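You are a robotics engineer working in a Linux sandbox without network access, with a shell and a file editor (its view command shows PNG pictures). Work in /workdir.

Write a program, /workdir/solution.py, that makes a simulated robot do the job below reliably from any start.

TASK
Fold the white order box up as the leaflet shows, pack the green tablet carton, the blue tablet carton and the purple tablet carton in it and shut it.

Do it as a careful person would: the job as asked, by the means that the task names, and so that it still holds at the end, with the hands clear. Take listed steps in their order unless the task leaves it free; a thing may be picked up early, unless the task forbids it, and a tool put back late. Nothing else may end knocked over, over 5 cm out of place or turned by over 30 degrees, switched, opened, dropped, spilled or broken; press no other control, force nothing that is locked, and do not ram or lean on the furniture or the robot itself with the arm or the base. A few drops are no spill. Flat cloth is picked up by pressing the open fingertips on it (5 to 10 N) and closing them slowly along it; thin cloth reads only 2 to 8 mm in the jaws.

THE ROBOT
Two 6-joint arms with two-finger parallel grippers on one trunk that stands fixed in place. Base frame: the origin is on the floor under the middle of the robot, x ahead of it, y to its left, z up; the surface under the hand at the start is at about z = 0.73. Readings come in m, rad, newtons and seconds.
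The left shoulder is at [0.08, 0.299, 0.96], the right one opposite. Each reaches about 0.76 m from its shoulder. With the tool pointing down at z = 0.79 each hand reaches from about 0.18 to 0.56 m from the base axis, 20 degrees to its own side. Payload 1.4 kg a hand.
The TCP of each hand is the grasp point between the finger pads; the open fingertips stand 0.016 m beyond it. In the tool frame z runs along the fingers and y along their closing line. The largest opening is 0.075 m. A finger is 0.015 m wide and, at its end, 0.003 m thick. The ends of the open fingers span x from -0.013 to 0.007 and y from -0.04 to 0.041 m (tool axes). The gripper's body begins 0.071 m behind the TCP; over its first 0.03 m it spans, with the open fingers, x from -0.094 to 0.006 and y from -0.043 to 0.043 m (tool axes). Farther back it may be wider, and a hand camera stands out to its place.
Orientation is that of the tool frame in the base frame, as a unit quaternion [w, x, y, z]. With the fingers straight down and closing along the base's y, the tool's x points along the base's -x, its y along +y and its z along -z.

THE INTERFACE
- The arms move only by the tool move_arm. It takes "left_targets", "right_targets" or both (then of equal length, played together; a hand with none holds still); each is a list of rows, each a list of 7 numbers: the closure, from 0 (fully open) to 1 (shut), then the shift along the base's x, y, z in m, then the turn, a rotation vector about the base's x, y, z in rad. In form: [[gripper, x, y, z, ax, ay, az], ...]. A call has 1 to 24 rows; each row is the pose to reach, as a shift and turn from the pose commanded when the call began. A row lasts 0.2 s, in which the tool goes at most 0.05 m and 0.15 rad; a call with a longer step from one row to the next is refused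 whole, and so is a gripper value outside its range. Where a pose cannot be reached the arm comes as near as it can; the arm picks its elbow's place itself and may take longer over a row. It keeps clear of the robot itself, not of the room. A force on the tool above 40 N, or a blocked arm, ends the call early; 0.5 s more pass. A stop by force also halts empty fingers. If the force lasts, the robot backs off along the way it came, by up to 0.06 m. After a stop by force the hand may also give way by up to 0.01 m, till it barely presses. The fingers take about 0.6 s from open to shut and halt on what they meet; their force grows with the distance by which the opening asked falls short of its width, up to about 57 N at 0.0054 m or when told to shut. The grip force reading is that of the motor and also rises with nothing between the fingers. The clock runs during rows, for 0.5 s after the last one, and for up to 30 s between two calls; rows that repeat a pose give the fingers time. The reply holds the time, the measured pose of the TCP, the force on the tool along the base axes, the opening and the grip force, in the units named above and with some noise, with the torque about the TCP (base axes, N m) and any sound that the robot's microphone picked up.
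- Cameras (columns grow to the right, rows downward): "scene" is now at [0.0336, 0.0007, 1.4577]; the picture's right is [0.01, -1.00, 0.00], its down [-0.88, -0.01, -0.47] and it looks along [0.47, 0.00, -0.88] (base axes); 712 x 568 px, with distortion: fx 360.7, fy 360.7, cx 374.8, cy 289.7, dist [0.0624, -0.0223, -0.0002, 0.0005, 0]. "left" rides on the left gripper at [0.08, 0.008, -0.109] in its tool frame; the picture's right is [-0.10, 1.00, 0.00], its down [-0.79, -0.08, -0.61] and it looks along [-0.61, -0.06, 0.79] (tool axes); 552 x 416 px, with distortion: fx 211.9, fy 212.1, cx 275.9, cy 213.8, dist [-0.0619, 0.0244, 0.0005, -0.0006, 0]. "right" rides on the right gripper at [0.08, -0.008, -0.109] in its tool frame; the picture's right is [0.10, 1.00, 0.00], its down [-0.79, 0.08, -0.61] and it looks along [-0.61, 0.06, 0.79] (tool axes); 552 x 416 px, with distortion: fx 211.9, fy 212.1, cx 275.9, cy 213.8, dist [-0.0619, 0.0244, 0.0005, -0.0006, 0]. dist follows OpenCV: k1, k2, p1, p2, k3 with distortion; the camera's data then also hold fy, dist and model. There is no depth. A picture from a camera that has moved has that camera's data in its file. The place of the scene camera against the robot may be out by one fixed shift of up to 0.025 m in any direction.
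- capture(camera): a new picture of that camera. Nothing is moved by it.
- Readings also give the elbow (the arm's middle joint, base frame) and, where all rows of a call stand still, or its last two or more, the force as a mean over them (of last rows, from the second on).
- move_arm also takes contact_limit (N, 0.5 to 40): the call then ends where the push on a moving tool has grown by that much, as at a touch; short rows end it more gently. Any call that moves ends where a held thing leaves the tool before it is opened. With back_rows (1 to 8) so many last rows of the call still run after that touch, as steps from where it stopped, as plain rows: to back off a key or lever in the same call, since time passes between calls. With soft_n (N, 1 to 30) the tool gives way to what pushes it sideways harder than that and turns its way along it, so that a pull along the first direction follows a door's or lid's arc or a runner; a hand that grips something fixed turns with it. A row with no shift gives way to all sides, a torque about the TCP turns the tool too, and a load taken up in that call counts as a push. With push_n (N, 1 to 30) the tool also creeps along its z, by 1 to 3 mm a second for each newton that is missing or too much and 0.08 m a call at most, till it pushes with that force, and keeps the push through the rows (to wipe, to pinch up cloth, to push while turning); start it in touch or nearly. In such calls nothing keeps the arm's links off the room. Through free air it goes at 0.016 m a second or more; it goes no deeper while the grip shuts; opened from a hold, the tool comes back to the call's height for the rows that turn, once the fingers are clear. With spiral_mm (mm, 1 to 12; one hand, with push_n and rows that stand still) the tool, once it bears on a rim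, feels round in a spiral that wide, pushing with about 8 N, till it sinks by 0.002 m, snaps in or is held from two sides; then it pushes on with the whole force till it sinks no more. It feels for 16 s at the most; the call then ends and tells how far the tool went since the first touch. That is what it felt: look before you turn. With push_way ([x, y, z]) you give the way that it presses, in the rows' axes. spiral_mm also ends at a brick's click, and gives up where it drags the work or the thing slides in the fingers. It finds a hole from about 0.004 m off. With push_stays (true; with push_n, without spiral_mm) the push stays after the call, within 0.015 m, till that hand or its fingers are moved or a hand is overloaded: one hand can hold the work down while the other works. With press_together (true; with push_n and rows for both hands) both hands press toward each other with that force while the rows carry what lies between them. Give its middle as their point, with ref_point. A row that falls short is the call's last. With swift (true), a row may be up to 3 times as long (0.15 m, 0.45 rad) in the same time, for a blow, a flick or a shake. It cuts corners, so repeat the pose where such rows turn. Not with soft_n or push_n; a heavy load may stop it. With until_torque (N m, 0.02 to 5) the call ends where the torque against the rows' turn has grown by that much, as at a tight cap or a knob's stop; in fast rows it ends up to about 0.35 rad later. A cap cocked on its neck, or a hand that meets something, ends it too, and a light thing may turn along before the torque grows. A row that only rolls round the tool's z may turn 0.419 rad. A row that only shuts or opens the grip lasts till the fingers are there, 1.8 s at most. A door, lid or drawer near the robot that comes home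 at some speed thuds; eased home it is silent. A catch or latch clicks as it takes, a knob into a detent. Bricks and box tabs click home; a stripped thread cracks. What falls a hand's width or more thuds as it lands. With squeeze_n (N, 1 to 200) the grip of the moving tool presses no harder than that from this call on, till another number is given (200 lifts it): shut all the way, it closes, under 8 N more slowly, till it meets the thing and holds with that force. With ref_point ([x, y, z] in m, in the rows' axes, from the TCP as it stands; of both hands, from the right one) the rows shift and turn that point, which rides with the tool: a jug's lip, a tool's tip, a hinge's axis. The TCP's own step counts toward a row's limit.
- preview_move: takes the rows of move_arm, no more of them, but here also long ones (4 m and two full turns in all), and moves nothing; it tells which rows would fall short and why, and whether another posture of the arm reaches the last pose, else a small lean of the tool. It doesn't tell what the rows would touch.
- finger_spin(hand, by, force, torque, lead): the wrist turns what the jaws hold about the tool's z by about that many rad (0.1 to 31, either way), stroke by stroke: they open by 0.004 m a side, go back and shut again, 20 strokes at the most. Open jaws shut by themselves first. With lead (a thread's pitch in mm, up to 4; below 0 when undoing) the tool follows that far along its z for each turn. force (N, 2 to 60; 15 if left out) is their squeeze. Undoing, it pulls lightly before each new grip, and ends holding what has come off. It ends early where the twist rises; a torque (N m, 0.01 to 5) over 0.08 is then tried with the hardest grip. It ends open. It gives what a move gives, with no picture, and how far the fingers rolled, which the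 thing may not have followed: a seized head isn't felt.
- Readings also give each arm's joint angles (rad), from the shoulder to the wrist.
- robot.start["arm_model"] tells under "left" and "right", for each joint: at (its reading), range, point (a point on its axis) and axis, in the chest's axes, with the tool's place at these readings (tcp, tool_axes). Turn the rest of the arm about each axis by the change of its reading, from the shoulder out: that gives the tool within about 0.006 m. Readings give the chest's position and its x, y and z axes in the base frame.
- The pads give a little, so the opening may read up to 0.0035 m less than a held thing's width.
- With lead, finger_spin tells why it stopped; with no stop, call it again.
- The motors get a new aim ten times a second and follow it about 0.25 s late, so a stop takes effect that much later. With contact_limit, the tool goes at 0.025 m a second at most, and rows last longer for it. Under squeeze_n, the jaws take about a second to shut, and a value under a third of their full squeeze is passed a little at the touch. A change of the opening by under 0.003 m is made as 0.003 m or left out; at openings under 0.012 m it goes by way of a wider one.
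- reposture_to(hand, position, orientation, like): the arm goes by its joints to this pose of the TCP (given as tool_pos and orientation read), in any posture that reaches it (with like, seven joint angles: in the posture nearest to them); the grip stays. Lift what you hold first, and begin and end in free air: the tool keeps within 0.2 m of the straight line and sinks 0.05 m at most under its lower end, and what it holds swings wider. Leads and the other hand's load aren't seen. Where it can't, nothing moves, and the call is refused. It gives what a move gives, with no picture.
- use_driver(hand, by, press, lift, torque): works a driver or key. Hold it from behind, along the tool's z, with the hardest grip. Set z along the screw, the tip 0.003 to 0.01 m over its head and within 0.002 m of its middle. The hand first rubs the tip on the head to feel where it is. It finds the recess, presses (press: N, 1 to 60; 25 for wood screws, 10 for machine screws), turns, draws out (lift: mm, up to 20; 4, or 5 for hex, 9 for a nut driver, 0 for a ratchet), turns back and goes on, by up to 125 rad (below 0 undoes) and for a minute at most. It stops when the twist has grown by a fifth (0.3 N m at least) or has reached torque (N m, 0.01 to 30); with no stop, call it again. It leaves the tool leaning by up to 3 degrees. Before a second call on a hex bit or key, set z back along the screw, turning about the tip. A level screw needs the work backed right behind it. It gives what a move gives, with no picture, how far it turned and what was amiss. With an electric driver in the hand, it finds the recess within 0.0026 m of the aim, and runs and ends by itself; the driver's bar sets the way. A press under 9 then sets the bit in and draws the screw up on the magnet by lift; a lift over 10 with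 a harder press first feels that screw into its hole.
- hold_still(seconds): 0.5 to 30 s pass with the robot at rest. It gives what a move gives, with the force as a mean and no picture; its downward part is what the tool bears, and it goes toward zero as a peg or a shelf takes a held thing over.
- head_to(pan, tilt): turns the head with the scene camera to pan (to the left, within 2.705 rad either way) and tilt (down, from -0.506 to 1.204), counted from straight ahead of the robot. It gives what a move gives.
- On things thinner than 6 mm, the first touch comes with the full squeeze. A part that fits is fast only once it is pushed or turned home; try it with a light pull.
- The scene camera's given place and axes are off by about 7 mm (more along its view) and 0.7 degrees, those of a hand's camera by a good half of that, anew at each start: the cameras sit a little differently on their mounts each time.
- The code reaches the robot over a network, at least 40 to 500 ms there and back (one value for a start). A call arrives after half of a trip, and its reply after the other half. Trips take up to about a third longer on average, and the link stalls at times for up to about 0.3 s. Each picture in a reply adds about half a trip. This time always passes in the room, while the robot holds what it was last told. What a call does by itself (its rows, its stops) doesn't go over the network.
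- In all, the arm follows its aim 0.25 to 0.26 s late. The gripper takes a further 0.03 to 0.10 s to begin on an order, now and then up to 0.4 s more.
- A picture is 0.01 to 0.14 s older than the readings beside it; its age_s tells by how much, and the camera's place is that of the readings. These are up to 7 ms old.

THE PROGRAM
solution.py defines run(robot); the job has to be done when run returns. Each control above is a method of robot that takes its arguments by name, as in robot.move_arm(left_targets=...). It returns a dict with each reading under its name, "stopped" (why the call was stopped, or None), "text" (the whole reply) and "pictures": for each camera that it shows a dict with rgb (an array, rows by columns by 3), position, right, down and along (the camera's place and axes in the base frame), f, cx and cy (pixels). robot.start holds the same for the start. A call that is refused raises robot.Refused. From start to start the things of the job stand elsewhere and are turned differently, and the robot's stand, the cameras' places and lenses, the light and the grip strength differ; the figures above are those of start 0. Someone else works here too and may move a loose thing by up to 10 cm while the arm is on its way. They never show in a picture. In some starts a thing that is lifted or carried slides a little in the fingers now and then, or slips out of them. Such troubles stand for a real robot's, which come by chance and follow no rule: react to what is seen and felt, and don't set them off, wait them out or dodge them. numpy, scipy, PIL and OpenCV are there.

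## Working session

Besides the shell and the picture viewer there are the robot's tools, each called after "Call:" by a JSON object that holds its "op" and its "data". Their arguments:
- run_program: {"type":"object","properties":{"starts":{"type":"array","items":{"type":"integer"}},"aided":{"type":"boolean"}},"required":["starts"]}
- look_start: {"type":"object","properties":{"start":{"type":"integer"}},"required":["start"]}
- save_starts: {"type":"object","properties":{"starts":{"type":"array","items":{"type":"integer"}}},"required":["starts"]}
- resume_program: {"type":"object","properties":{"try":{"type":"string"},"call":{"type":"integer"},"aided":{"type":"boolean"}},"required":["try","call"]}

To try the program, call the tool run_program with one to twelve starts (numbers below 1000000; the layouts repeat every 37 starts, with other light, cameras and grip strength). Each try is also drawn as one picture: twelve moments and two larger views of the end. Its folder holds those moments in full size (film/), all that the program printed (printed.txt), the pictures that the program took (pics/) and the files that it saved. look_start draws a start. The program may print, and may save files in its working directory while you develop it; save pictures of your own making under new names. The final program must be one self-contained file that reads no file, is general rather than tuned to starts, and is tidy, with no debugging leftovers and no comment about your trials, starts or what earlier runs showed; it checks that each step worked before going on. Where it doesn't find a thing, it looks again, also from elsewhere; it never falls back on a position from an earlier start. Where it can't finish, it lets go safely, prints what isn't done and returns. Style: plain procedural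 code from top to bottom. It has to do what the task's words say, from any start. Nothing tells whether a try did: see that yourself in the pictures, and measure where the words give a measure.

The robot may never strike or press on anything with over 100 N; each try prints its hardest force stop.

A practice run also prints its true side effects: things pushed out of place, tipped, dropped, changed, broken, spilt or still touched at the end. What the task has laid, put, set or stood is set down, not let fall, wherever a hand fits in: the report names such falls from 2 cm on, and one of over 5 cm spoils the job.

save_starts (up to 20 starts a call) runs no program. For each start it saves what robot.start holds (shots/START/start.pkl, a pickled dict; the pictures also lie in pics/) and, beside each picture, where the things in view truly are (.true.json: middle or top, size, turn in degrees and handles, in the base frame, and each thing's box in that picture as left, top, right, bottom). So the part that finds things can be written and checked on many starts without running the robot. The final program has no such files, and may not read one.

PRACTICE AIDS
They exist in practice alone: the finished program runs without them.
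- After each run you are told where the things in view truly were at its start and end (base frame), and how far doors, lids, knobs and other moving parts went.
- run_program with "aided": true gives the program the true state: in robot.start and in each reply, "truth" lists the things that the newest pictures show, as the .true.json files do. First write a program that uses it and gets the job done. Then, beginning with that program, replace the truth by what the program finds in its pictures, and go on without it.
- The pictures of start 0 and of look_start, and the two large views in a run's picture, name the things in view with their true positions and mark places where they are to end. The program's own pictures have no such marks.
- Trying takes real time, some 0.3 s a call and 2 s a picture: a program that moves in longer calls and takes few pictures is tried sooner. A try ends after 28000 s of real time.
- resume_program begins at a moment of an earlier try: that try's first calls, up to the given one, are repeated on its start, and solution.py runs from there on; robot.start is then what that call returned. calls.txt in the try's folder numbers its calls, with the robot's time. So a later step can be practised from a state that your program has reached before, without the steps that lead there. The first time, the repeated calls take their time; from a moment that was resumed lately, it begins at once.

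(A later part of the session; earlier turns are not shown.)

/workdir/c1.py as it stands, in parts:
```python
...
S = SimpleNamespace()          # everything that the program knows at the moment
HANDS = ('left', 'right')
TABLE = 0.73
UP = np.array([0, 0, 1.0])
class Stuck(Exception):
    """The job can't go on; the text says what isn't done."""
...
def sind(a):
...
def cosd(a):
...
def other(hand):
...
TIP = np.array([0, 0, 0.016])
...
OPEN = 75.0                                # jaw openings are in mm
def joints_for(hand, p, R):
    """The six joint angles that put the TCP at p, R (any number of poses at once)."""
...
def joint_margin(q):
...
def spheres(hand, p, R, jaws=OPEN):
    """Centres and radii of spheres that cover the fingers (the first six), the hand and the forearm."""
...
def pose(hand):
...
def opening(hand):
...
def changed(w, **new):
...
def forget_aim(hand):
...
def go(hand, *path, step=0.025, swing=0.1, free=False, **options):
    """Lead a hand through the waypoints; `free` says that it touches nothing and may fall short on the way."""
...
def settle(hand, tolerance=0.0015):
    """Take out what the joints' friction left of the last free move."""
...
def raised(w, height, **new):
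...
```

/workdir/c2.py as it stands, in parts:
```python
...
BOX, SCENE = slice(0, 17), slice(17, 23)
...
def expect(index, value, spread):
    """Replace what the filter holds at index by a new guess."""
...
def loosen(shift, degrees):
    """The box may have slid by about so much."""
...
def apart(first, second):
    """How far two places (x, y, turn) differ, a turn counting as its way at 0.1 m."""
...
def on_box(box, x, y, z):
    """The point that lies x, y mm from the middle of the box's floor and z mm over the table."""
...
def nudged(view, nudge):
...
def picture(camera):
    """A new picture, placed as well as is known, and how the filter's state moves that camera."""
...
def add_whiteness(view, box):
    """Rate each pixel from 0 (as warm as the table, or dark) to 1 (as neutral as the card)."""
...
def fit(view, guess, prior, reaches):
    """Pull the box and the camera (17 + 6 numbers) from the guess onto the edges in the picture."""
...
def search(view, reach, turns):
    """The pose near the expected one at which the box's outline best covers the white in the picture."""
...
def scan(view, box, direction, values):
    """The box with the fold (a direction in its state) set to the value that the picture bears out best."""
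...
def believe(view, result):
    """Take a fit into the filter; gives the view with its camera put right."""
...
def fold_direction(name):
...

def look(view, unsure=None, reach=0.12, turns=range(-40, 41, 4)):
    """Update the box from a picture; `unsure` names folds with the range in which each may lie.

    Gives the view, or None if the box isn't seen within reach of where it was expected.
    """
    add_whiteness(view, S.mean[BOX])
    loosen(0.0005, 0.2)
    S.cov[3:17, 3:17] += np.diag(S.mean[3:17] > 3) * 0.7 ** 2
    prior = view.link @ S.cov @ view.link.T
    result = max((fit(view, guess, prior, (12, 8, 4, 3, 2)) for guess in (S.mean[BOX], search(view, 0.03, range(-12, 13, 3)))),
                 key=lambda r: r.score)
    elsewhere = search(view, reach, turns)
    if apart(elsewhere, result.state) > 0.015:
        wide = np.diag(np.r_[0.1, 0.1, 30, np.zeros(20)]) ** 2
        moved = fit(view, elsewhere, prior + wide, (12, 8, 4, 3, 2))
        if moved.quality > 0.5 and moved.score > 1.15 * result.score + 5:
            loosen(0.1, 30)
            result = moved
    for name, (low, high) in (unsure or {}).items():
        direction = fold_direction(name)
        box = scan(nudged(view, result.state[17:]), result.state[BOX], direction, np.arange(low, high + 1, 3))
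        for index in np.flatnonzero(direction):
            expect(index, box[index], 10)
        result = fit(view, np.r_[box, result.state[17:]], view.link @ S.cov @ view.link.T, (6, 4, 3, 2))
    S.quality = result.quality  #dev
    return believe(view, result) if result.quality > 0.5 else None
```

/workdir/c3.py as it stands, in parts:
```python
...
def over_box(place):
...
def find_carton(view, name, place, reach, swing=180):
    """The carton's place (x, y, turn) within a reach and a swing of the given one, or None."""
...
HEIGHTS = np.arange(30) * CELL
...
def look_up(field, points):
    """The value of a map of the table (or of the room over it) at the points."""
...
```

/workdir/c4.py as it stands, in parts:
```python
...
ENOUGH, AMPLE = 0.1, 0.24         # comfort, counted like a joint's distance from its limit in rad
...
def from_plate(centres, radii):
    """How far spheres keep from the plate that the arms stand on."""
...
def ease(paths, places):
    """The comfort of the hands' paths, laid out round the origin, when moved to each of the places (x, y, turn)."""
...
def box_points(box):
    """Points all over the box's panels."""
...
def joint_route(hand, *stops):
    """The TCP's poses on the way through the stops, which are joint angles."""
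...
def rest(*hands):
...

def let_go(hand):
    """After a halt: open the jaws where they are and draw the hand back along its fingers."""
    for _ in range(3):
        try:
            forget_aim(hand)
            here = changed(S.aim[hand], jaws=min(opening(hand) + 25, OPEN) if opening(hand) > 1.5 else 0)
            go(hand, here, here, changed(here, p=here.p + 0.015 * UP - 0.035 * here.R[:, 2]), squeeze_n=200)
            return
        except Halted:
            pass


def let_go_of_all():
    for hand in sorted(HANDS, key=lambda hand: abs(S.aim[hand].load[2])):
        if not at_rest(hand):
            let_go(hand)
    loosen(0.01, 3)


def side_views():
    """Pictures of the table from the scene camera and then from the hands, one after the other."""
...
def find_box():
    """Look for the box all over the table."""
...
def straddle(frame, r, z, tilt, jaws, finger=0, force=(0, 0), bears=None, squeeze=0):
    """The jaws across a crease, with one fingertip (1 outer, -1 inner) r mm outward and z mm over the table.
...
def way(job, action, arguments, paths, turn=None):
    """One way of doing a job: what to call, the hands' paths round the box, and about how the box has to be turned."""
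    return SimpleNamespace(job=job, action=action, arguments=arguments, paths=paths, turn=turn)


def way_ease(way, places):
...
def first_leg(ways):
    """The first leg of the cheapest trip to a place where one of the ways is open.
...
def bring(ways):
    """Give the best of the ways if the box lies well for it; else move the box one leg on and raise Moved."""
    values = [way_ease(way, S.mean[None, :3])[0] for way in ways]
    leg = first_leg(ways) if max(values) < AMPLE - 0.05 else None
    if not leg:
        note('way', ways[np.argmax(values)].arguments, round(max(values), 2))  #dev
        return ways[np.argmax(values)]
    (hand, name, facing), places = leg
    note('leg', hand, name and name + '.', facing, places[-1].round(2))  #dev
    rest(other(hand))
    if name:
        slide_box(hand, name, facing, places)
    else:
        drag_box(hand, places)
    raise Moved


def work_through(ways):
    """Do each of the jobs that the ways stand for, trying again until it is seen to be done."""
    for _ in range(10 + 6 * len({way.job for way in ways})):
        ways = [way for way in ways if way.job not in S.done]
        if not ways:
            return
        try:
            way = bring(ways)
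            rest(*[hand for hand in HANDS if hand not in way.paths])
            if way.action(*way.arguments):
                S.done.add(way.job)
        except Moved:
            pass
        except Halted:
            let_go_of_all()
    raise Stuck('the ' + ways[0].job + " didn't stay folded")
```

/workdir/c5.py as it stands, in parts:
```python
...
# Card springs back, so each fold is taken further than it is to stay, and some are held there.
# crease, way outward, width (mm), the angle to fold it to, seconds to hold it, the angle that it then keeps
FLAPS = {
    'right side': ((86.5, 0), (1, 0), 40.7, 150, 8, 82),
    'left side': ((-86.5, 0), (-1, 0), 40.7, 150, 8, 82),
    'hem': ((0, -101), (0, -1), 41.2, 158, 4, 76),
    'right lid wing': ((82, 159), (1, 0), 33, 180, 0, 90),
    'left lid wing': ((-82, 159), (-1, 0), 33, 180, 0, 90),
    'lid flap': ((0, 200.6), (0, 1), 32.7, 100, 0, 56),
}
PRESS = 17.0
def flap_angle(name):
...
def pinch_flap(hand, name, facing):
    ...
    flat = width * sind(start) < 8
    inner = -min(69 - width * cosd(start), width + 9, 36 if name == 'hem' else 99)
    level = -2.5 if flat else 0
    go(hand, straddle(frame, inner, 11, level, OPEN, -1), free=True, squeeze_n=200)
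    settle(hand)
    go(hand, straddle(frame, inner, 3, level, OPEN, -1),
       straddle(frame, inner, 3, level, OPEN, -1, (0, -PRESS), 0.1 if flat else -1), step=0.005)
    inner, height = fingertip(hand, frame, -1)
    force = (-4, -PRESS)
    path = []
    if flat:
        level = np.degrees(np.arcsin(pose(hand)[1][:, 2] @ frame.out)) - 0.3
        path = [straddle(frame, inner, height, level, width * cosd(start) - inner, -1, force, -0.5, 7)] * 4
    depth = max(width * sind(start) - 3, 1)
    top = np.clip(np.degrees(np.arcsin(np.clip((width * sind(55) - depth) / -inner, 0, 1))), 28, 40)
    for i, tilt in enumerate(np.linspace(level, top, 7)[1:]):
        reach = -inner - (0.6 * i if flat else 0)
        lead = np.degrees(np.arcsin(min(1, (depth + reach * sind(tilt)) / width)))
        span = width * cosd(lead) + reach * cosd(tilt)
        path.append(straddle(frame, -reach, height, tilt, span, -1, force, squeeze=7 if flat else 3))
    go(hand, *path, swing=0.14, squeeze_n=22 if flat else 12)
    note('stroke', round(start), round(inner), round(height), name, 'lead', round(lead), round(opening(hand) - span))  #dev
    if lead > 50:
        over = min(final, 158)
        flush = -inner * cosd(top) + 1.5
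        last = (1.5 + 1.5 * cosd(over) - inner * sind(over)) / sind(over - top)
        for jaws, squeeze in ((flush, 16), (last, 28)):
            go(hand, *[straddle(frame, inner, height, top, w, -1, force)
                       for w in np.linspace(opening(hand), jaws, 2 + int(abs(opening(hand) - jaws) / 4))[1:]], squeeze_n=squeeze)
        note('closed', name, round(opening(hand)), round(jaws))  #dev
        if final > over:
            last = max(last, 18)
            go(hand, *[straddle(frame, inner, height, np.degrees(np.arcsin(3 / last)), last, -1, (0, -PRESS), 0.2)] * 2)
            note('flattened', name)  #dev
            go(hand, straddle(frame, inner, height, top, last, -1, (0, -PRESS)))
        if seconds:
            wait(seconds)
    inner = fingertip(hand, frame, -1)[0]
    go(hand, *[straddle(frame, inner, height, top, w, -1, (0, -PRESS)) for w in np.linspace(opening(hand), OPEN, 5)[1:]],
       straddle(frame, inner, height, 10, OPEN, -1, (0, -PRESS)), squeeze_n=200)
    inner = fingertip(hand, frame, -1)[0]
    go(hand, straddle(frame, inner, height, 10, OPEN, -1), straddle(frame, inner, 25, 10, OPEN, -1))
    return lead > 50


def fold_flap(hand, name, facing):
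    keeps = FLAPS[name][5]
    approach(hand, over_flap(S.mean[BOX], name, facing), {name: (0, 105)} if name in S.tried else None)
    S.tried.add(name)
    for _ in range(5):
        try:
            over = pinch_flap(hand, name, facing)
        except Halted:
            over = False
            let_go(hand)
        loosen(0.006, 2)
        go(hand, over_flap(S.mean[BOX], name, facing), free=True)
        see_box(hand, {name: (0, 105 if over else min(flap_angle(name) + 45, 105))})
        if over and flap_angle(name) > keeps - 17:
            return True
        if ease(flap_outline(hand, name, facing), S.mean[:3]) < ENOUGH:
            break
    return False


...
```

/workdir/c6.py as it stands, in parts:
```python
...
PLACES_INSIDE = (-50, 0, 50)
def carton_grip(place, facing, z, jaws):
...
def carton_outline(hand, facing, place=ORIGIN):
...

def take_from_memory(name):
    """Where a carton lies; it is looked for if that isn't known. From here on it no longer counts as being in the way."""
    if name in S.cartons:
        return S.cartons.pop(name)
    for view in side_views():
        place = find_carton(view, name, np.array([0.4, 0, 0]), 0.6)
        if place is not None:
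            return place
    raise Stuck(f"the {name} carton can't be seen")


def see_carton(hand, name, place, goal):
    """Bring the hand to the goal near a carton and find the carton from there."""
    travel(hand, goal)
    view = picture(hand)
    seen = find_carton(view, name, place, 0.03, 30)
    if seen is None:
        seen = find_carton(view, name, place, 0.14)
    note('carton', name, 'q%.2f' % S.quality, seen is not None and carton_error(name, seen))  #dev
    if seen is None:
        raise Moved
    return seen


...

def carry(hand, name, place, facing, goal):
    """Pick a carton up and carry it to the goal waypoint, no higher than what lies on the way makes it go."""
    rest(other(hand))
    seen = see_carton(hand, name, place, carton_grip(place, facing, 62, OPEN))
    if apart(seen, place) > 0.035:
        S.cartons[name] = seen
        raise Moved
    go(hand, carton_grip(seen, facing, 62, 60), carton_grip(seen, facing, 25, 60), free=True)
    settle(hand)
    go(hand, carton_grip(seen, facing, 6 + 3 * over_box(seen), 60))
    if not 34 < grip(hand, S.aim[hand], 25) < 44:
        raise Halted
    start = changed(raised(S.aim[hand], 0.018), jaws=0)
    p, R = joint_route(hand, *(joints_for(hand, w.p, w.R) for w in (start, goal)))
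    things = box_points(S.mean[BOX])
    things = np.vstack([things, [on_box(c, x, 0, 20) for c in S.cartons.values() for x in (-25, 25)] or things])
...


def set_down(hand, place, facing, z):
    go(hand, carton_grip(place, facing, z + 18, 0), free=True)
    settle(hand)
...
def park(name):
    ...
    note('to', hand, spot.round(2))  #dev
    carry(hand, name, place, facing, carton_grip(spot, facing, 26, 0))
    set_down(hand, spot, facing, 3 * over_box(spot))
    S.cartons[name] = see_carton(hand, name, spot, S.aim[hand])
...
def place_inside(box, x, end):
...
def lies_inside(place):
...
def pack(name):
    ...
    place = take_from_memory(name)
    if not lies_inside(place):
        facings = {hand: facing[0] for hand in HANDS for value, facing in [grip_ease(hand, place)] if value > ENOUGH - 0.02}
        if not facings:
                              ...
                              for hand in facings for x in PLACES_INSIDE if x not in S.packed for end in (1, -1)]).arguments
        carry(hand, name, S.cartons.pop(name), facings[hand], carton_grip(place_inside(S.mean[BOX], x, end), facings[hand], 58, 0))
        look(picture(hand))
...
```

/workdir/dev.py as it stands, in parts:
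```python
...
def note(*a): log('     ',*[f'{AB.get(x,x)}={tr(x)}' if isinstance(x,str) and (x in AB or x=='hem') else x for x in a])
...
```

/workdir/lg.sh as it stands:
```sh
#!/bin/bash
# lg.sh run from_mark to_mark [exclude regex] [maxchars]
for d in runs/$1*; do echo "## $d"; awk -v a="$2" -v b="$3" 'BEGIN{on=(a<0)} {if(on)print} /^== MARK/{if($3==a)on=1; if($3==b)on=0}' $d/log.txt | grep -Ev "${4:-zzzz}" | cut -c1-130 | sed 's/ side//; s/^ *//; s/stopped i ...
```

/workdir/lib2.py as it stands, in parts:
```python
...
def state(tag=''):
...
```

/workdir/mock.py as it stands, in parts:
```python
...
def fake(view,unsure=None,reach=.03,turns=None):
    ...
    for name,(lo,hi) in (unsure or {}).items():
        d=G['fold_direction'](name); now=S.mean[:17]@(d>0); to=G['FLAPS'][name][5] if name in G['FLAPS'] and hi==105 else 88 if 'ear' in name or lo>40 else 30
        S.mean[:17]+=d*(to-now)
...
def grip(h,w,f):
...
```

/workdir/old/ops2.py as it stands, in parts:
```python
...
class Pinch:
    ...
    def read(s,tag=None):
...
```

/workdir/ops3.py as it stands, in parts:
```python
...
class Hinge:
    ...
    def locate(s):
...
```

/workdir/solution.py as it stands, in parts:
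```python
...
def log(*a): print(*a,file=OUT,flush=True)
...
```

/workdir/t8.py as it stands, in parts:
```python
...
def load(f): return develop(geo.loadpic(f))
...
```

```bash
cd /workdir && for d in runs/062*; do tail -2 $d/log.txt | cut -c1-200; done; cat > xa.py <<'E'
import pickle,glob,sys,numpy as np
R=[]
for d in sorted(glob.glob('runs/'+sys.argv[1]+'*')):
    for r in pickle.load(open(d+'/log.pkl','rb')):
        if r['what']=='x': R.append(dict(r['r'],run=d[-2:]))
print(len(R))
for r in R: r['ok']=r['peak']>=15
for sel,lab in ((lambda r:r['name']!='hem','nonhem'),(lambda r:r['name']=='hem','hem')):
  print(lab)
  for k in sys.argv[2].split(','):
    print(' ',k,' '.join(f"{v}:{sum(r['ok'] for r in R if r[k]==v and sel(r))}/{sum(1 for r in R if r[k]==v and sel(r))}" for v in sorted({r[k] for r in R if sel(r)})))
pickle.dump(R,open('/tmp/R.pkl','wb'))
E
python3 xa.py 062 mode,inner,lean,ff,bears,name,hand,facing,run
```

```text
== MARK 2 call 586 t 896 [   0.41   -0.06 -110.67] Rs7 Ls6 Rw6 Lw6 fl7
END 895.8 Rs7 Ls6 Rw6 Lw6 fl7
Error call:1853 < go:231 < experiment:1930 < run:1885 KeyboardInterrupt('time')
END 1001.5 Rs6 Ls7 Lw6 fl7
== MARK 2 call 219 t 367 [  0.34  -0.18 -77.53] Rs6 Ls6
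END 367.2 Rs6 Ls6
Error call:1853 < go:231 < settle:260 < test_pinch:1898 < experiment:1929 < run:1885 KeyboardInterrupt('time')
END 1000.4 Rs7 Ls7 Rw7 Lw8 fl6
167
nonhem
  mode A:13/19 B12:16/20 B16:17/22 B22:20/29 C:15/22
  inner 18:40/54 99:41/58
  lean -6:22/27 0:30/43 5:29/42
  ff -7:17/26 -4:36/43 0:28/43
  bears -0.5:40/59 0.1:41/53
  name left lid wing:17/20 left side:24/38 lid flap:11/19 right lid wing:9/10 right side:20/25
  hand left:43/58 right:38/54
  facing -1:40/49 1:41/63
  run 12:34/40 13:18/30 14:10/12 15:19/30
hem
  mode A:11/13 B12:6/6 B16:9/10 B22:4/8 C:13/18
  inner 18:19/22 99:24/33
  lean -6:11/13 0:20/26 5:12/16
  ff -7:13/21 -4:22/24 0:8/10
  bears -0.5:22/28 0.1:21/27
  name hem:43/55
  hand left:18/21 right:25/34
  facing -1:21/29 1:22/26
  run 12:4/5 13:18/21 15:21/29
```

```bash
cd /workdir && python3 - <<'E'
import pickle,numpy as np
R=pickle.load(open('/tmp/R.pkl','rb'))
print(np.bincount([max(0,r['peak']) for r in R]))
for r in R:
    if not r['ok']: print(r['run'],r['name'].replace('lid ','').replace(' side','S').replace(' wing','W')[:6].replace(' ',''),r['hand'][0],r['facing'],r['mode'],r['inner'],r['lean'],r['ff'],r['bears'],'pk',r['peak'],'in',r['inn'],'h',r['h'],'lv',r['level'],'sl',r['slid'],'G',r['G'],'F',r['F'],'mv',r['moved'])
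for k in('h','level','slid','G','F','moved'):
    print(k,[np.percentile([r[k] for r in R if r['ok']==o],[10,50,90]).round(1).tolist() for o in(True,False)])
E
```

```text
[12  8  1  1  1  0  1  2  1  1  1  0  3  7  4 11 10 11 11 19 24 18  7  3
  4  1  4  1]
12 rightS l -1 B12 18 0 -7 0.1 pk 14 in -17 h -1.0 lv -2.9 sl 1.8 G 10.3 F 16.1 mv 17
12 rightS l -1 A 18 -6 0 -0.5 pk 0 in -17 h -1.3 lv -2.3 sl 9.9 G 0.1 F 14.8 mv 1
12 rightS l -1 B22 18 5 0 0.1 pk 0 in -17 h -0.8 lv -2.4 sl 28.0 G 0.0 F 13.6 mv 2
12 rightS l -1 B22 99 5 0 0.1 pk 0 in -27 h -0.7 lv -1.9 sl 25.1 G 0.0 F 14.7 mv 1
12 rightS l -1 C 99 5 -7 0.1 pk 12 in -27 h -0.5 lv -2.0 sl 14.9 G 2.0 F 14.7 mv 23
12 rightW l -1 B16 18 0 0 -0.5 pk 4 in -18 h -0.3 lv -3.1 sl 8.8 G 0.0 F 11.2 mv 1
12 hem r 1 C 99 0 -4 0.1 pk 0 in -27 h 1.2 lv -2.4 sl 14.8 G 0.1 F 17.9 mv 2
13 leftS l 1 C 99 0 0 0.1 pk 0 in -31 h -4.3 lv -3.5 sl 15.4 G 0.0 F 16.4 mv 1
13 leftS l 1 C 99 0 -7 -0.5 pk 10 in -33 h -2.6 lv -3.6 sl 14.5 G 5.8 F 16.9 mv 28
13 leftS l 1 B16 99 -6 0 0.1 pk 0 in -30 h -1.3 lv -2.9 sl 21.3 G 0.1 F 13.4 mv 1
13 leftS l 1 B22 99 -6 0 -0.5 pk 1 in -33 h -1.7 lv -3.7 sl 34.2 G 0.1 F 14.0 mv 0
13 leftS l 1 A 99 5 -4 0.1 pk 1 in -32 h -2.2 lv -3.3 sl 8.2 G 0.1 F 15.9 mv 9
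13 leftS l 1 B12 18 5 -4 -0.5 pk 0 in -20 h -2.0 lv -2.9 sl 16.4 G 0.1 F 16.4 mv 9
13 leftS l 1 C 99 0 -4 -0.5 pk 0 in -29 h -2.6 lv -2.7 sl 13.8 G 0.2 F 14.6 mv 6
13 leftS l 1 A 99 5 -7 0.1 pk 8 in -30 h -1.4 lv -3.1 sl 9.8 G 0.9 F 17.7 mv 35
13 hem l 1 A 18 5 -7 -0.5 pk 13 in -17 h -0.5 lv -2.6 sl 7.4 G 9.9 F 16.0 mv 11
13 leftS l 1 B22 18 0 0 -0.5 pk 3 in -21 h -2.7 lv -3.3 sl 30.6 G 0.1 F 13.8 mv 2
13 flap r -1 B16 99 0 0 -0.5 pk 1 in -34 h 1.3 lv -2.0 sl 18.7 G 0.1 F 19.9 mv 2
13 flap r -1 B16 18 0 -7 0.1 pk 13 in -17 h 0.5 lv -2.4 sl 4.4 G 14.7 F 18.3 mv 12
13 flap r -1 B22 18 5 -7 -0.5 pk 13 in -17 h 1.2 lv -2.5 sl 5.6 G 18.3 F 18.3 mv 12
13 hem l 1 A 99 0 -7 0.1 pk 13 in -27 h -1.2 lv -2.8 sl 8.2 G 5.9 F 15.9 mv 17
13 hem l 1 C 99 5 -7 -0.5 pk 13 in -27 h -1.4 lv -2.5 sl 13.4 G 7.1 F 15.3 mv 14
14 leftS r 1 B22 99 0 0 0.1 pk 12 in -30 h 0.1 lv -2.2 sl 14.9 G 0.4 F 12.8 mv 3
14 leftS r 1 B12 18 0 0 -0.5 pk 7 in -16 h -0.6 lv -2.6 sl 7.6 G 0.0 F 10.1 mv 1
15 leftS r 1 C 99 0 0 -0.5 pk 0 in -30 h 3.4 lv -3.2 sl 13.0 G 0.0 F 15.3 mv 1
15 leftS r 1 B12 18 -6 -4 -0.5 pk 2 in -17 h 1.7 lv -2.5 sl 31.3 G 0.0 F 15.5 mv 0
15 leftS r 1 B22 18 5 0 -0.5 pk 6 in -17 h 0.8 lv -2.5 sl 20.2 G 0.0 F 14.6 mv 8
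15 hem r -1 C 99 0 0 -0.5 pk 0 in -26 h 0.3 lv -2.5 sl 14.1 G 0.0 F 18.2 mv 0
15 hem r -1 B16 99 -6 -7 0.1 pk 12 in -26 h 1.0 lv -3.0 sl 13.2 G 8.9 F 14.4 mv 24
15 hem r -1 B22 99 0 -7 0.1 pk 14 in -25 h -0.3 lv -2.2 sl 18.1 G 7.9 F 14.9 mv 24
15 flap r 1 C 18 5 -4 -0.5 pk 1 in -18 h 0.4 lv -2.8 sl 15.8 G 0.0 F 14.9 mv 5
15 flap r 1 B22 18 5 -4 -0.5 pk 0 in -18 h 1.3 lv -3.0 sl 19.5 G 0.0 F 13.5 mv 9
15 flap r 1 C 99 0 -4 -0.5 pk 0 in -35 h 1.1 lv -2.4 sl 15.9 G 0.0 F 15.8 mv 5
15 flap r 1 A 99 5 -7 0.1 pk 9 in -35 h 1.0 lv -2.4 sl 8.1 G 5.6 F 14.3 mv 22
15 flap r 1 A 18 -6 -7 0.1 pk 13 in -18 h 1.0 lv -2.9 sl 8.3 G 1.5 F 17.2 mv 20
15 leftW r 1 B16 99 0 0 -0.5 pk 1 in -34 h 1.9 lv -2.5 sl 13.8 G 0.1 F 18.9 mv 1
15 leftW r 1 B22 99 5 -7 -0.5 pk 7 in -35 h 2.6 lv -2.6 sl 21.5 G 8.4 F 12.8 mv 26
15 leftW r 1 A 99 5 0 -0.5 pk 1 in -34 h 1.8 lv -2.3 sl 9.3 G 0.1 F 17.6 mv 1
15 hem r -1 B22 99 5 -7 -0.5 pk 14 in -27 h 0.6 lv -2.7 sl 14.0 G 11.4 F 18.0 mv 20
15 hem r -1 B22 18 0 0 0.1 pk 1 in -17 h 0.0 lv -2.5 sl 18.3 G 0.1 F 15.8 mv 0
15 hem r -1 B22 99 5 -7 0.1 pk 13 in -26 h 0.5 lv -2.1 sl 20.5 G 7.7 F 13.4 mv 22
15 hem r -1 C 18 0 -7 -0.5 pk 14 in -16 h -0.0 lv -2.4 sl 14.2 G 5.3 F 15.5 mv 17
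15 hem r -1 C 99 -6 -4 -0.5 pk 1 in -27 h 1.1 lv -2.8 sl 16.2 G 0.0 F 16.2 mv 4
h [[-2.0, -0.4, 1.6], [-2.2, 0.0, 1.6]]
level [[-3.0, -2.5, -2.2], [-3.3, -2.6, -2.2]]
slid [[2.8, 8.8, 14.9], [7.7, 14.5, 24.4]]
G [[3.9, 9.1, 13.5], [0.0, 0.1, 9.7]]
F [[13.7, 16.6, 18.7], [13.4, 15.5, 18.2]]
moved [[1.0, 2.5, 14.0], [1.0, 6.0, 23.8]]
```

```bash
cd /workdir && python3 - <<'E'
import pickle,numpy as np
R=pickle.load(open('/tmp/R.pkl','rb'))
for m in('A','C','B12','B16','B22'):
  for ff in(0,-4,-7):
    X=[r for r in R if r['mode']==m and r['ff']==ff]
    print(m,ff,' '.join(f"{r['peak']}({r['slid']:.0f},{r['G']:.0f},{r['moved']})" for r in sorted(X,key=lambda r:r['peak'])))
E
grep -h stroke runs/059*/log.txt | cut -c7-70 | sed 's/stroke//;s/lead//' | tr '\n' '|' | head -c 3000
```

```text
A 0 0(10,0,1) 1(9,0,1) 16(9,5,2) 19(8,8,3) 19(7,10,4) 19(8,6,2) 19(7,11,1) 20(7,9,1) 20(8,7,2) 21(7,8,1) 26(9,2,2) 27(9,2,1)
A -4 1(8,0,9) 18(8,11,1) 19(7,11,2) 19(7,8,0) 19(8,4,2) 20(5,14,4) 20(7,12,1) 20(6,8,2) 21(7,7,3) 23(8,6,3) 24(8,3,3)
A -7 8(10,1,35) 9(8,6,22) 13(7,10,11) 13(8,6,17) 13(8,2,20) 15(6,15,14) 15(8,7,12) 15(7,14,11) 17(10,1,17)
C 0 0(15,0,1) 0(13,0,1) 0(14,0,0) 21(14,3,1) 21(14,6,2) 21(14,4,1) 21(13,9,1)
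C -4 0(15,0,2) 0(14,0,6) 0(16,0,5) 1(16,0,5) 1(16,0,4) 18(12,12,2) 18(13,9,1) 19(14,3,3) 20(12,13,1) 20(13,11,2) 20(9,4,1) 20(13,8,1) 20(9,2,2) 20(10,9,2) 20(11,8,2) 20(13,6,1) 20(14,2,2) 20(13,9,1) 21(10,13,1) 22(15,4,2) 22(12,7,2) 22(13,13,1)
C -7 10(14,6,28) 12(15,2,23) 13(13,7,14) 14(14,5,17) 15(14,4,23) 16(12,12,15) 16(10,12,10) 16(13,10,12) 17(12,14,15) 17(12,11,9) 18(9,9,10)
B12 0 7(8,0,1) 18(4,8,3) 19(6,7,4) 19(5,7,4) 19(7,8,4) 21(3,8,3) 23(2,13,2) 23(6,10,2)
B12 -4 0(16,0,9) 2(31,0,0) 18(7,12,4) 19(4,11,3) 20(4,9,2) 21(1,10,3) 22(9,10,4) 22(7,10,6) 22(7,11,1) 24(1,10,2) 26(8,11,2)
B12 -7 14(2,10,17) 15(10,14,14) 15(10,14,16) 15(3,8,10) 16(8,10,9) 17(1,15,9) 18(7,12,13)
B16 0 0(21,0,1) 1(19,0,2) 1(14,0,1) 4(9,0,1) 19(10,11,2) 19(4,13,3) 19(9,8,3) 19(5,10,3) 20(3,12,1) 20(11,7,0) 21(3,10,3) 22(9,7,2)
B16 -4 20(3,14,4) 20(5,11,4) 20(5,9,0) 20(1,14,3) 21(11,10,1) 21(5,7,2) 21(3,13,2) 21(6,9,1) 21(8,9,1) 24(1,8,4) 25(12,8,2) 26(3,9,1)
B16 -7 12(13,9,24) 13(4,15,12) 15(4,14,13) 16(6,14,11) 16(3,13,8) 17(2,13,5) 18(2,12,11) 21(8,15,8)
B22 0 0(28,0,2) 0(25,0,1) 1(34,0,0) 1(18,0,0) 3(31,0,2) 6(20,0,8) 12(15,0,3) 15(22,7,3) 17(9,10,2) 17(14,3,1) 18(21,19,1) 19(13,9,2) 21(16,4,2) 21(19,6,2)
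B22 -4 0(20,0,9) 15(34,3,23) 16(27,7,12) 17(14,4,4) 17(20,6,18) 18(15,8,5) 18(17,2,9) 20(8,10,1) 20(14,8,2) 24(11,10,2) 26(10,12,1)
B22 -7 7(22,8,26) 13(6,18,12) 13(20,8,22) 14(18,8,24) 14(14,11,20) 15(23,13,30) 16(23,6,21) 16(8,13,10) 17(28,7,26) 17(12,12,16) 19(9,10,12) 19(22,10,20)
 0 -27 5 Ls=1  24 -6| 8 -28 5 Ls=5  27 -8| 10 -28 5 Ls=58  30 -7| 28 -33 4 Ls=77  55 3| 0 -26 4 Rs=1  23 -8| 9 -29 4 Rs=25  30 -8| 23 -31 3 Rs=90  53 -1| 0 -30 2 hem=0  27 -8| 2 -30 2 hem=1  26 -8| 2 -28 2 hem=3  25 -8| 3 -28 2 hem=9  25 -8| 9 -27 2 hem=59  27 -7| 17 -31 1 hem=81  44 -2| 30 -36 2 hem=83  58 -1| 0 -36 4 fl=16  43 -8| 23 -38 3 fl=72  58 2| 0 -39 3 Lw=1  46 -6| 1 -39 3 Lw=26  48 -9| 26 -38 2 Lw=83  63 1| 0 -37 3 Rw=1  44 -6| 0 -33 4 Rw=0  38 -8| 0 -34 4 Rw=30  39 -5| 31 -40 2 Rw=104  80 3| 0 -28 2 Rs=25  25 -9| 24 -33 1 Rs=89  55 -1| 0 -29 1 Ls=2  26 -7| 7 -29 2 Ls=4  28 -9| 6 -30 2 Ls=4  27 -8| 8 -29 1 Ls=5  28 -7| 8 -30 3 Ls=7  30 -8| 13 -30 1 Ls=68  38 -2| 34 -34 1 Ls=82  61 -2| 0 -27 2 Ls=12  24 -8| 36 -34 1 Ls=97  65 -3| 0 -31 0 Rs=2  27 -8| 10 -29 0 Rs=4  31 -8| 12 -29 1 Rs=6  36 -2| 12 -29 0 Rs=20  36 -4| 25 -30 0 Rs=80  55 2| 33 -36 0 Rs=87  61 -1| 0 -27 1 hem=1  24 -8| 2 -27 1 hem=2  24 -8| 2 -27 0 hem=11  23 -9| 10 -28 1 hem=61  29 -7| 17 -26 0 hem=78  39 0| 29 -31 1 hem=89  55 -2| 0 -37 -1 Rw=0  44 -6| 1 -38 -1 Rw=1  45 -7| 4 -38 0 Rw=1  45 -8| 4 -38 0 Rw=1  45 -6| 0 -39 1 Rw=1  47 -8| 0 -39 2 Rw=1  47 -5| 0 -35 1 Rw=2  40 -8| 0 -36 1 Rw=1  43 -7| 0 -37 3 Lw=6  43 -7| 8 -35 1 Lw=78  42 -6| 40 -40 1 Lw=124  90 -2| 0 -35 1 fl=0  41 -8| 0 -37 2 fl=0  44 -6| 0 -36 1 fl=0  43 -6| 0 -36 2 fl=1  43 -7| 0 -26 1 Ls=0  23 -7| 4 -28 1 Ls=0  25 -8| 1 -27 1 Ls=1  24 -5| 1 -27 0 Ls=2  24 -7| 3 -28 0 Ls=2  25 -5| 0 -26 0 Rs=64  23 -4| 32 -33 0 Rs=86  56 -2| 2 -29 1 Ls=6  26 -8| 10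 -29 1 Ls=55  31 -7| 26 -34 1 Ls=81  55 0| 0 -29 -1 hem=4  25 -8| 3 -28 -1 hem=57  24 -8| 15 -30 -1 hem=11  42 -4| 11 -28 -1 hem=61  30 -8| 31 -35 0 hem=85  57 -2| 0 -37 1 Lw=0  43 -5| 0 -38 1 Lw=1  45 -5| 0 -36 2 Lw=27  43 -9| 27 -41 2 Lw=87  70 3| 0 -37 2 fl=37  44 -8| 43 -42 1 fl=116  90 -1| 0 -35 2 Rw=101  40 -7| 50 -42 1 Rw=120  90 2|
```

```bash
cd /workdir && grep -h -A3 -E "stroke.* (fl|Rw|Lw)=[0-9]{2,3} " runs/059*/log.txt | grep -v "^--" | cut -c1-100 | sed 's/^ *//; s/  */ /g' | tr '\n' '|' | head -c 3500; echo; grep -h '!!' runs/062*/log.txt | cut -c1-110 | sed 's/^ *!! [0-9]* //; s/row [0-9]*//' | sort | uniq -c | sort -rn | head
```

```text
stroke 0 -36 4 fl=16 lead 43 -8|look 523 r q0.75 [9. 3. 1.] fl23/16|stroke 23 -38 3 fl=72 lead 58 2|closed fl=33 40 41|look 534 r q0.72 [9. 1. 1.] fl40/33|way ('right', 'left lid wing', -1) 0.26|stroke 1 -39 3 Lw=26 lead 48 -9|look 557 r q0.68 [10. -0. 1.] Lw26/26|stroke 26 -38 2 Lw=83 lead 63 1|closed Lw=146 18 19|flattened Lw=162|look 571 r q0.64 [9. 0. 1.] Lw86/86|stroke 0 -34 4 Rw=30 lead 39 -5|look 633 r q0.81 [6. 6. 1.] Rw31/30|stroke 31 -40 2 Rw=104 lead 80 3|closed Rw=157 19 20|flattened Rw=172|look 647 r q0.82 [8. 5. 1.] Rw93/92|stroke 8 -35 1 Lw=78 lead 42 -6|look 641 r q0.87 [5. 1. 0.] fw87/49 wt84/64 iw96/52 Lw40/37|stroke 40 -40 1 Lw=124 lead 90 -2|closed Lw=155 19 20|flattened Lw=170|look 655 r q0.79 [5. 1. 0.] fw87/49 wt84/64 iw96/52 Lw94/90|stroke 0 -36 2 Lw=27 lead 43 -9|look 525 r q0.74 [7. 1. 1.] Rs88/81 Ls86/79 fw88/50 iw95/1 Lw27/27|stroke 27 -41 2 Lw=87 lead 70 3|closed Lw=150 20 20|flattened Lw=167|look 539 r q0.70 [4. 1. 1.] Rs88/81 Ls86/79 fw89/50 iw95/1 Lw89/88|stroke 0 -37 2 fl=37 lead 44 -8|look 552 r q0.86 [4. 0. 1.] fw91/50 iw95/1 fl43/37|stroke 43 -42 1 fl=116 lead 90 -1|closed fl=102 44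 45|look 564 r q0.86 [4. 1. 1.] fw91/50 iw96/1 fl64/60|plan Rw=1 17 [ 0.41 0.03 522.33] legs 1|stroke 0 -35 2 Rw=101 lead 40 -7|look 593 r q0.83 [5. 3. 1.] fw92/51 wt84/59 iw96/-1 Rw50/50|stroke 50 -42 1 Rw=120 lead 90 2|closed Rw=158 20 20|flattened Rw=172|look 607 r q0.83 [5. 4. 1.] fw92/51 wt84/59 iw96/-1 Rw92/92|
      2 test_pinch stopped in  (left hand): the force on the tool passed its limit at 40 N (the reading
      1 test_pinch stopped in  (right hand): the force on the tool passed its limit at 40 N (the readin
      1 carry stopped in  (right hand): the held thing left the tool; the commanded pose is now th ['he
```

```bash
cd /workdir && grep -B5 -A8 'carry stopped' runs/062*/log.txt | cut -c18-220; grep -h -B3 -A3 "Halted\|side eff" runs/062*/printed.txt | head
```

```text
log.txt-      park green 0.17 ['left', 'right'] {'left': 0.24, 'right': 0.37}
log.txt-      to right [ 0.25 -0.49 90.  ]
log.txt-      carton green q0.85 [ 0. -1.  0.  0.]
log.txt-      grip 38.6
log.txt-      carry at 164
log.txt:   !! 29 carry stopped in row 24 (right hand): the held thing left the tool; the commanded pose is now th ['heard: thud']
log.txt-      park green 0.37 ['right'] {'left': 0.24, 'right': 0.37}
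log.txt-      park blue 0.23 [] {'left': 0.24, 'right': 0.37}
log.txt-      park purple 0.25 ['right'] {'left': 0.24, 'right': 0.37}
log.txt-      to right [  0.25  -0.57 270.  ]
log.txt-      carton purple q0.83 [ 2.  0. -1.  0.]
log.txt-      grip 38.6
log.txt-      carry at 164
log.txt-      carton purple q0.84 [ 3. -3.  0.  0.]
```

```bash
cd /workdir
python3 - <<'E'
s=open('c5.py').read()
a=s.index("    force = (-4, -PRESS)\n"); b=s.index("        for jaws, squeeze in ((flush, 16), (last, 28)):")
s=s[:a]+'''    level = np.degrees(np.arcsin(pose(hand)[1][:, 2] @ frame.out)) - 0.3
    depth, force, path = max(width * sind(start) - 3, 1), (-4.5, -PRESS), []
    top = np.clip(np.degrees(np.arcsin(np.clip((width * sind(55) - depth) / -inner, 0, 1))), 28, 40)
    for share in np.clip(np.arange(-2, 14) / 10, 0, 1):
        tilt, reach = level + share * (top - level), -inner - 4 * share * flat
        lead = np.degrees(np.arcsin(min(1, (depth + reach * sind(tilt)) / width)))
        flush = reach * cosd(tilt) + 1.5
        span = flush + width * cosd(lead)
        path.append(straddle(frame, -reach, height, tilt, span, -1, force, -0.5 if flat and not share else -1, min(16, span - flush)))
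    go(hand, *path, swing=0.14, squeeze_n=16)
    note('stroke', round(start), round(inner), round(height), name, 'lead', round(lead), round(opening(hand) - span))  #dev
    ready = lead > 50 and not flat
    if ready:
        over = min(final, 158)
        last = (1.5 + 1.5 * cosd(over) - inner * sind(over)) / sind(over - top)
'''+s[b:]
s=s.replace("    return lead > 50\n","    return ready\n")
s=s.replace("min(flap_angle(name) + 45, 105)","min(flap_angle(name) + 70, 105)")
open('c5.py','w').write(s)
E
sed -n 36,95p c5.py
```

```text
    return [way(name, fold_flap, (hand, name, facing), flap_outline(hand, name, facing))
            for name in names for hand in HANDS for facing in (1, -1)]


def pinch_flap(hand, name, facing):
    """One stroke: the inner finger holds the card down while the outer one takes the flap's edge up.

    Tells whether the flap came high enough to be folded right over.
    """
    width, final, seconds = FLAPS[name][2:5]
    frame = flap_frame(S.mean[BOX], name, facing)
    start = max(flap_angle(name), 0)
    flat = width * sind(start) < 8
    inner = -min(69 - width * cosd(start), width + 9, 36 if name == 'hem' else 99)
    level = -2.5 if flat else 0
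    go(hand, straddle(frame, inner, 11, level, OPEN, -1), free=True, squeeze_n=200)
    settle(hand)
    go(hand, straddle(frame, inner, 3, level, OPEN, -1),
       straddle(frame, inner, 3, level, OPEN, -1, (0, -PRESS), 0.1 if flat else -1), step=0.005)
    inner, height = fingertip(hand, frame, -1)
    level = np.degrees(np.arcsin(pose(hand)[1][:, 2] @ frame.out)) - 0.3
    depth, force, path = max(width * sind(start) - 3, 1), (-4.5, -PRESS), []
    top = np.clip(np.degrees(np.arcsin(np.clip((width * sind(55) - depth) / -inner, 0, 1))), 28, 40)
    for share in np.clip(np.arange(-2, 14) / 10, 0, 1):
        tilt, reach = level + share * (top - level), -inner - 4 * share * flat
        lead = np.degrees(np.arcsin(min(1, (depth + reach * sind(tilt)) / width)))
        flush = reach * cosd(tilt) + 1.5
        span = flush + width * cosd(lead)
        path.append(straddle(frame, -reach, height, tilt, span, -1, force, -0.5 if flat and not share else -1, min(16, span - flush)))
    go(hand, *path, swing=0.14, squeeze_n=16)
    note('stroke', round(start), round(inner), round(height), name, 'lead', round(lead), round(opening(hand) - span))  #dev
    ready = lead > 50 and not flat
    if ready:
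        over = min(final, 158)
        last = (1.5 + 1.5 * cosd(over) - inner * sind(over)) / sind(over - top)
        for jaws, squeeze in ((flush, 16), (last, 28)):
            go(hand, *[straddle(frame, inner, height, top, w, -1, force)
                       for w in np.linspace(opening(hand), jaws, 2 + int(abs(opening(hand) - jaws) / 4))[1:]], squeeze_n=squeeze)
        note('closed', name, round(opening(hand)), round(jaws))  #dev
        if final > over:
            last = max(last, 18)
            go(hand, *[straddle(frame, inner, height, np.degrees(np.arcsin(3 / last)), last, -1, (0, -PRESS), 0.2)] * 2)
            note('flattened', name)  #dev
            go(hand, straddle(frame, inner, height, top, last, -1, (0, -PRESS)))
        if seconds:
            wait(seconds)
    inner = fingertip(hand, frame, -1)[0]
    go(hand, *[straddle(frame, inner, height, top, w, -1, (0, -PRESS)) for w in np.linspace(opening(hand), OPEN, 5)[1:]],
       straddle(frame, inner, height, 10, OPEN, -1, (0, -PRESS)), squeeze_n=200)
    inner = fingertip(hand, frame, -1)[0]
    go(hand, straddle(frame, inner, height, 10, OPEN, -1), straddle(frame, inner, 25, 10, OPEN, -1))
    return ready


def fold_flap(hand, name, facing):
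    keeps = FLAPS[name][5]
    approach(hand, over_flap(S.mean[BOX], name, facing), {name: (0, 105)} if name in S.tried else None)
    S.tried.add(name)
    for _ in range(5):
        try:
```

```bash
cd /workdir && python3 - <<'E'
import re
def sub(f,a,b,n=1):
    s=open(f).read(); assert s.count(a)>=1,(f,a); open(f,'w').write(s.replace(a,b) if n==0 else s.replace(a,b,n))
def between(f,a,b,new):
    s=open(f).read(); i=s.index(a); j=s.index(b,i) if b else len(s); open(f,'w').write(s[:i]+new+s[j:])
# ---- flaps: least angle
sub('c5.py',"seconds to hold it, the angle that it then keeps","seconds to hold it, the least angle that it has to keep")
for a,b in (("150, 8, 82)","150, 8, 65)"),("158, 4, 76)","158, 4, 59)"),("180, 0, 90)","180, 0, 73)"),("100, 0, 56)","100, 0, 48)")): sub('c5.py',a,b,0)
sub('c5.py',"    keeps = FLAPS[name][5]\n","")
sub('c5.py',"flap_angle(name) > keeps - 17","flap_angle(name) > FLAPS[name][5]")
sub('mock.py',"to=G['FLAPS'][name][5] if","to=G['FLAPS'][name][5]+14 if")
# ---- look split
between('c2.py','def look(view',None,'''def locate(view, reach=0.12, turns=range(-40, 41, 4)):
    """The best fit of the box to a picture: near where it is expected, or else within the reach and the turns."""
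    add_whiteness(view, S.mean[BOX])
    prior = view.link @ S.cov @ view.link.T
    result = max((fit(view, guess, prior, (12, 8, 4, 3, 2)) for guess in (S.mean[BOX], search(view, 0.03, range(-12, 13, 3)))),
                 key=lambda r: r.score)
    elsewhere = search(view, reach, turns)
    if apart(elsewhere, result.state) > 0.015:
        wide = np.diag(np.r_[0.1, 0.1, 30, np.zeros(20)]) ** 2
        moved = fit(view, elsewhere, prior + wide, (12, 8, 4, 3, 2))
        if moved.quality > 0.5 and moved.score > 1.15 * result.score + 5:
            loosen(0.1, 30)
            return moved
    return result


def look(view, unsure=None, **where):
    """Update the box from a picture; `unsure` names folds with the range in which each may lie.

    Gives the view, or None if the box isn't seen within reach of where it was expected.
    """
    loosen(0.0005, 0.2)
    S.cov[3:17, 3:17] += np.diag(S.mean[3:17] > 3) * 0.7 ** 2
    result = locate(view, **where)
    for name, (low, high) in (unsure or {}).items():
        direction = fold_direction(name)
        box = scan(nudged(view, result.state[17:]), result.state[BOX], direction, np.arange(low, high + 1, 3))
        for index in np.flatnonzero(direction):
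            expect(index, box[index], 10)
        result = fit(view, np.r_[box, result.state[17:]], view.link @ S.cov @ view.link.T, (6, 4, 3, 2))
    S.quality = result.quality  #dev
    return believe(view, result) if result.quality > 0.5 else None

''')
# ---- let_go sets a carton down first
between('c4.py','def let_go(hand):','def let_go_of_all','''def let_go(hand):
    """After a halt: set a held carton down, open the jaws and draw the hand back along its fingers."""
    for attempt in range(4):
        try:
            forget_aim(hand)
            if S.aim[hand].jaws == 0 and opening(hand) > 30 and attempt == 0:
                go(hand, raised(S.aim[hand], TABLE + TIP[2] + 0.01 - S.aim[hand].p[2]), step=0.008)
                forget_aim(hand)
            here = changed(S.aim[hand], jaws=min(opening(hand) + 25, OPEN) if opening(hand) > 1.5 else 0)
            go(hand, here, here, changed(here, p=here.p + 0.015 * UP - 0.035 * here.R[:, 2]), squeeze_n=200)
            return
        except Halted:
            pass


''')
# ---- failures vary the way
sub('c4.py',"paths=paths, turn=turn)","paths=paths, turn=turn, tries=0)")
between('c4.py',"    values = [way_ease(way, S.mean[None, :3])[0] for way in ways]","    (hand, name, facing), places = leg",'''    values = [way_ease(way, S.mean[None, :3])[0] for way in ways]
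    leg = first_leg(ways) if max(values) < AMPLE - 0.05 else None
    if not leg:
        best = np.argmax([value - 0.05 * way.tries if value > ENOUGH else -np.inf for way, value in zip(ways, values)])
        note('way', ways[best].arguments, round(values[best], 2))  #dev
        return ways[best]
''')
between('c4.py',"def work_through(ways):",None,'''def work_through(ways):
    """Do each of the jobs that the ways stand for, trying again until it is seen to be done."""
    for _ in range(10 + 6 * len({way.job for way in ways})):
        try:
            way = bring(ways)
            way.tries += 1
            rest(*[hand for hand in HANDS if hand not in way.paths])
            if way.action(*way.arguments):
                S.done.add(way.job)
        except Moved:
            pass
        except Halted:
            let_go_of_all()
        ways = [way for way in ways if way.job not in S.done]
        if not ways:
            return
    raise Stuck('the ' + ways[0].job + " didn't stay folded")

''')
# ---- cartons
between('c6.py',"def take_from_memory","def see_carton",'''def take_from_memory(name):
    """Where a carton lies; it is looked for if that isn't known. From here on it no longer counts as being in the way."""
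    if name in S.cartons:
        return S.cartons.pop(name)
    for view in side_views():
        inside_box = [(place_inside(S.mean[BOX], x, 1), 0.03) for x in PLACES_INSIDE if 'front' in S.done]
        for centre, reach in [(np.array([0.4, 0, 0]), 0.6)] + inside_box:
            place = find_carton(view, name, centre, reach)
            if place is not None:
                return place
    raise Stuck(f"the {name} carton can't be seen")


''')
between('c6.py',"def carry(hand","def set_down",'''def pick_up(hand, name, place, facing):
    rest(other(hand))
    seen = see_carton(hand, name, place, carton_grip(place, facing, 62, OPEN))
    if apart(seen, place) > 0.035:
        S.cartons[name] = seen
        raise Moved
    go(hand, carton_grip(seen, facing, 62, 60), carton_grip(seen, facing, 25, 60), free=True)
    settle(hand)
    go(hand, carton_grip(seen, facing, 6 + 3 * over_box(seen), 60))
    if not 34 < grip(hand, S.aim[hand], 25) < 44:
        raise Halted
    go(hand, raised(S.aim[hand], 0.018))


def carry(hand, goal):
    """Take the held carton to the goal waypoint by the lowest route that keeps clear of everything."""
    start = S.aim[hand]
    direct, R = joint_route(hand, *(joints_for(hand, w.p, w.R) for w in (start, goal)))
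    things = box_points(S.mean[BOX])
    things = np.vstack([things, [on_box(c, x, 0, 20) for c in S.cartons.values() for x in (-25, 25)] or things])
    routes = []
    for bow in (0, -0.03, 0.03, -0.06, -0.09, -0.12):
        p = direct + np.outer(np.sqrt(abs(np.sin(np.linspace(0, np.pi, len(direct))))), [bow, 0, 0])
        below = ((np.linalg.norm(p[:, None, :2] - things[:, :2], axis=-1) < 0.075) * (things[:, 2] - TABLE)).max(1)
        p[:, 2] = TABLE + TIP[2] + np.maximum(below + 0.016, 0.024)
        centres, radii = spheres(hand, p, R, 40)
        clear = [np.minimum((look_up(S.room, centres + height * UP) - radii).min(-1), look_up(S.room, p + height * UP) - 0.03) > 0.012
                 for height in HEIGHTS]
        p[:, 2] = ndimage.maximum_filter1d(p[:, 2] + HEIGHTS[np.argmax(clear, 0)], 3)
        room = min(joint_margin(joints_for(hand, p, R)).min() - 0.05, from_plate(*spheres(hand, p, R, 40)).min(), look_up(S.footing, p).min())
        if room > 0.01 or not bow:
            routes.append((p[:, 2].max() + p[:, 2].mean() + 0.1 * abs(bow), p))
    p = min(routes, key=lambda route: route[0])[1]
    note('carry at', round((p[:, 2].max() - TABLE - TIP[2]) * 1000))  #dev
    go(hand, *[changed(start, p=p, R=R) for p, R in zip(p, R)], goal, free=True)
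    if opening(hand) < 30:
        raise Halted


''')
sub('c6.py',"    carry(hand, name, place, facing, carton_grip(spot, facing, 26, 0))\n","    pick_up(hand, name, place, facing)\n    carry(hand, carton_grip(spot, facing, 26, 0))\n")
between('c6.py',"        carry(hand, name, S.cartons.pop(name)","    if not lies_inside(place):\n        S.cartons",'''        facing, source = facings[hand], S.cartons.pop(name)
        pick_up(hand, name, source, facing)
        carry(hand, carton_grip(place_inside(S.mean[BOX], x, end), facing, 58, 0))
        box_seen, place = look(picture(hand)), place_inside(S.mean[BOX], x, end)
        if not box_seen or ease(carton_outline(hand, facing), place)[0] < 0.05:
            carry(hand, carton_grip(source, facing, 26, 0))
            set_down(hand, source, facing, 0)
            S.cartons[name] = source
            find_box()
            return False
        go(hand, carton_grip(place, facing, 58, 0), free=True)
        set_down(hand, place, facing, 3)
        look(picture(hand))
        place = see_carton(hand, name, place, S.aim[hand])
''')
E
grep -n "look(" c?.py | grep -v "def " | cut -c1-140; ./lg.sh 059_start0 6 7 zzz 2500
```

```text
c4.py:136:        view = look(view, reach=0.25, turns=range(-180, 180, 4))
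c4.py:143:    if not look(picture(hand), unsure):
c5.py:396:    look(picture(holder))
c6.py:183:        box_seen, place = look(picture(hand)), place_inside(S.mean[BOX], x, end)
c6.py:192:        look(picture(hand))
c6.py:244:        view = look(picture('scene')) if calibrated else None
c6.py:252:            look(picture(hand))
## runs/059_start0
way (left, 50, 1) 0.3|TT right [-0.043 -0.043 -0.043 -0.043 -0.017 -0.017]|carton green q83 [1 7 0 0]|grip 38.6|L 661 l q74 [7 5 1]|L 669 l q81 [7 5 1]|carton green q66 [7 6 0 3]|way (left, 0, 1) 0.22|carton blue q80 [2 11 1 0]|grip 38.6|L 686 l q78 [7 5 1]|L 694 l q82 [7 6 1]|carton blue q75 [6 8 0 3]|plan purple carton 16 [0.35 -0.04 166.79] legs 1|leg left front wall 1 [0.35 -0.04 166.79]|L 700 l q77 [6 7 1]|grip 9.0|L 707 l q78 [6 5 2]|way (right, -50, -1) 0.25|carton purple q79 [16 11 2 0]|!! 713 carry 3 (right hand): FORCE|way (right, -50, -1) 0.25|carton purple q55 [16 5 2 0]|draw purple right [0.24 -0.57 -137 ] 0.06 0.24 [-0.07 0.12 -0.99]|carton purple q61 [20 10 3 0]|carton purple q65 [15 7 2 0]|way (right, -50, -1) 0.25|carton purple q65 [17 6 1 0]|grip 38.6|L 752 r q60 [10 5 1]|L 760 r q64 [10 7 1]|carton purple q61 [12 8 1 3]|== MARK 7 call 763 t 1322 [0.36 -0.04 166.36] Rs89 Ls90 Rfe90 Lfe90 Rbe89 Lbe71 fw89 wt82 iw96 Rw92 Lw86 fl33|
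```

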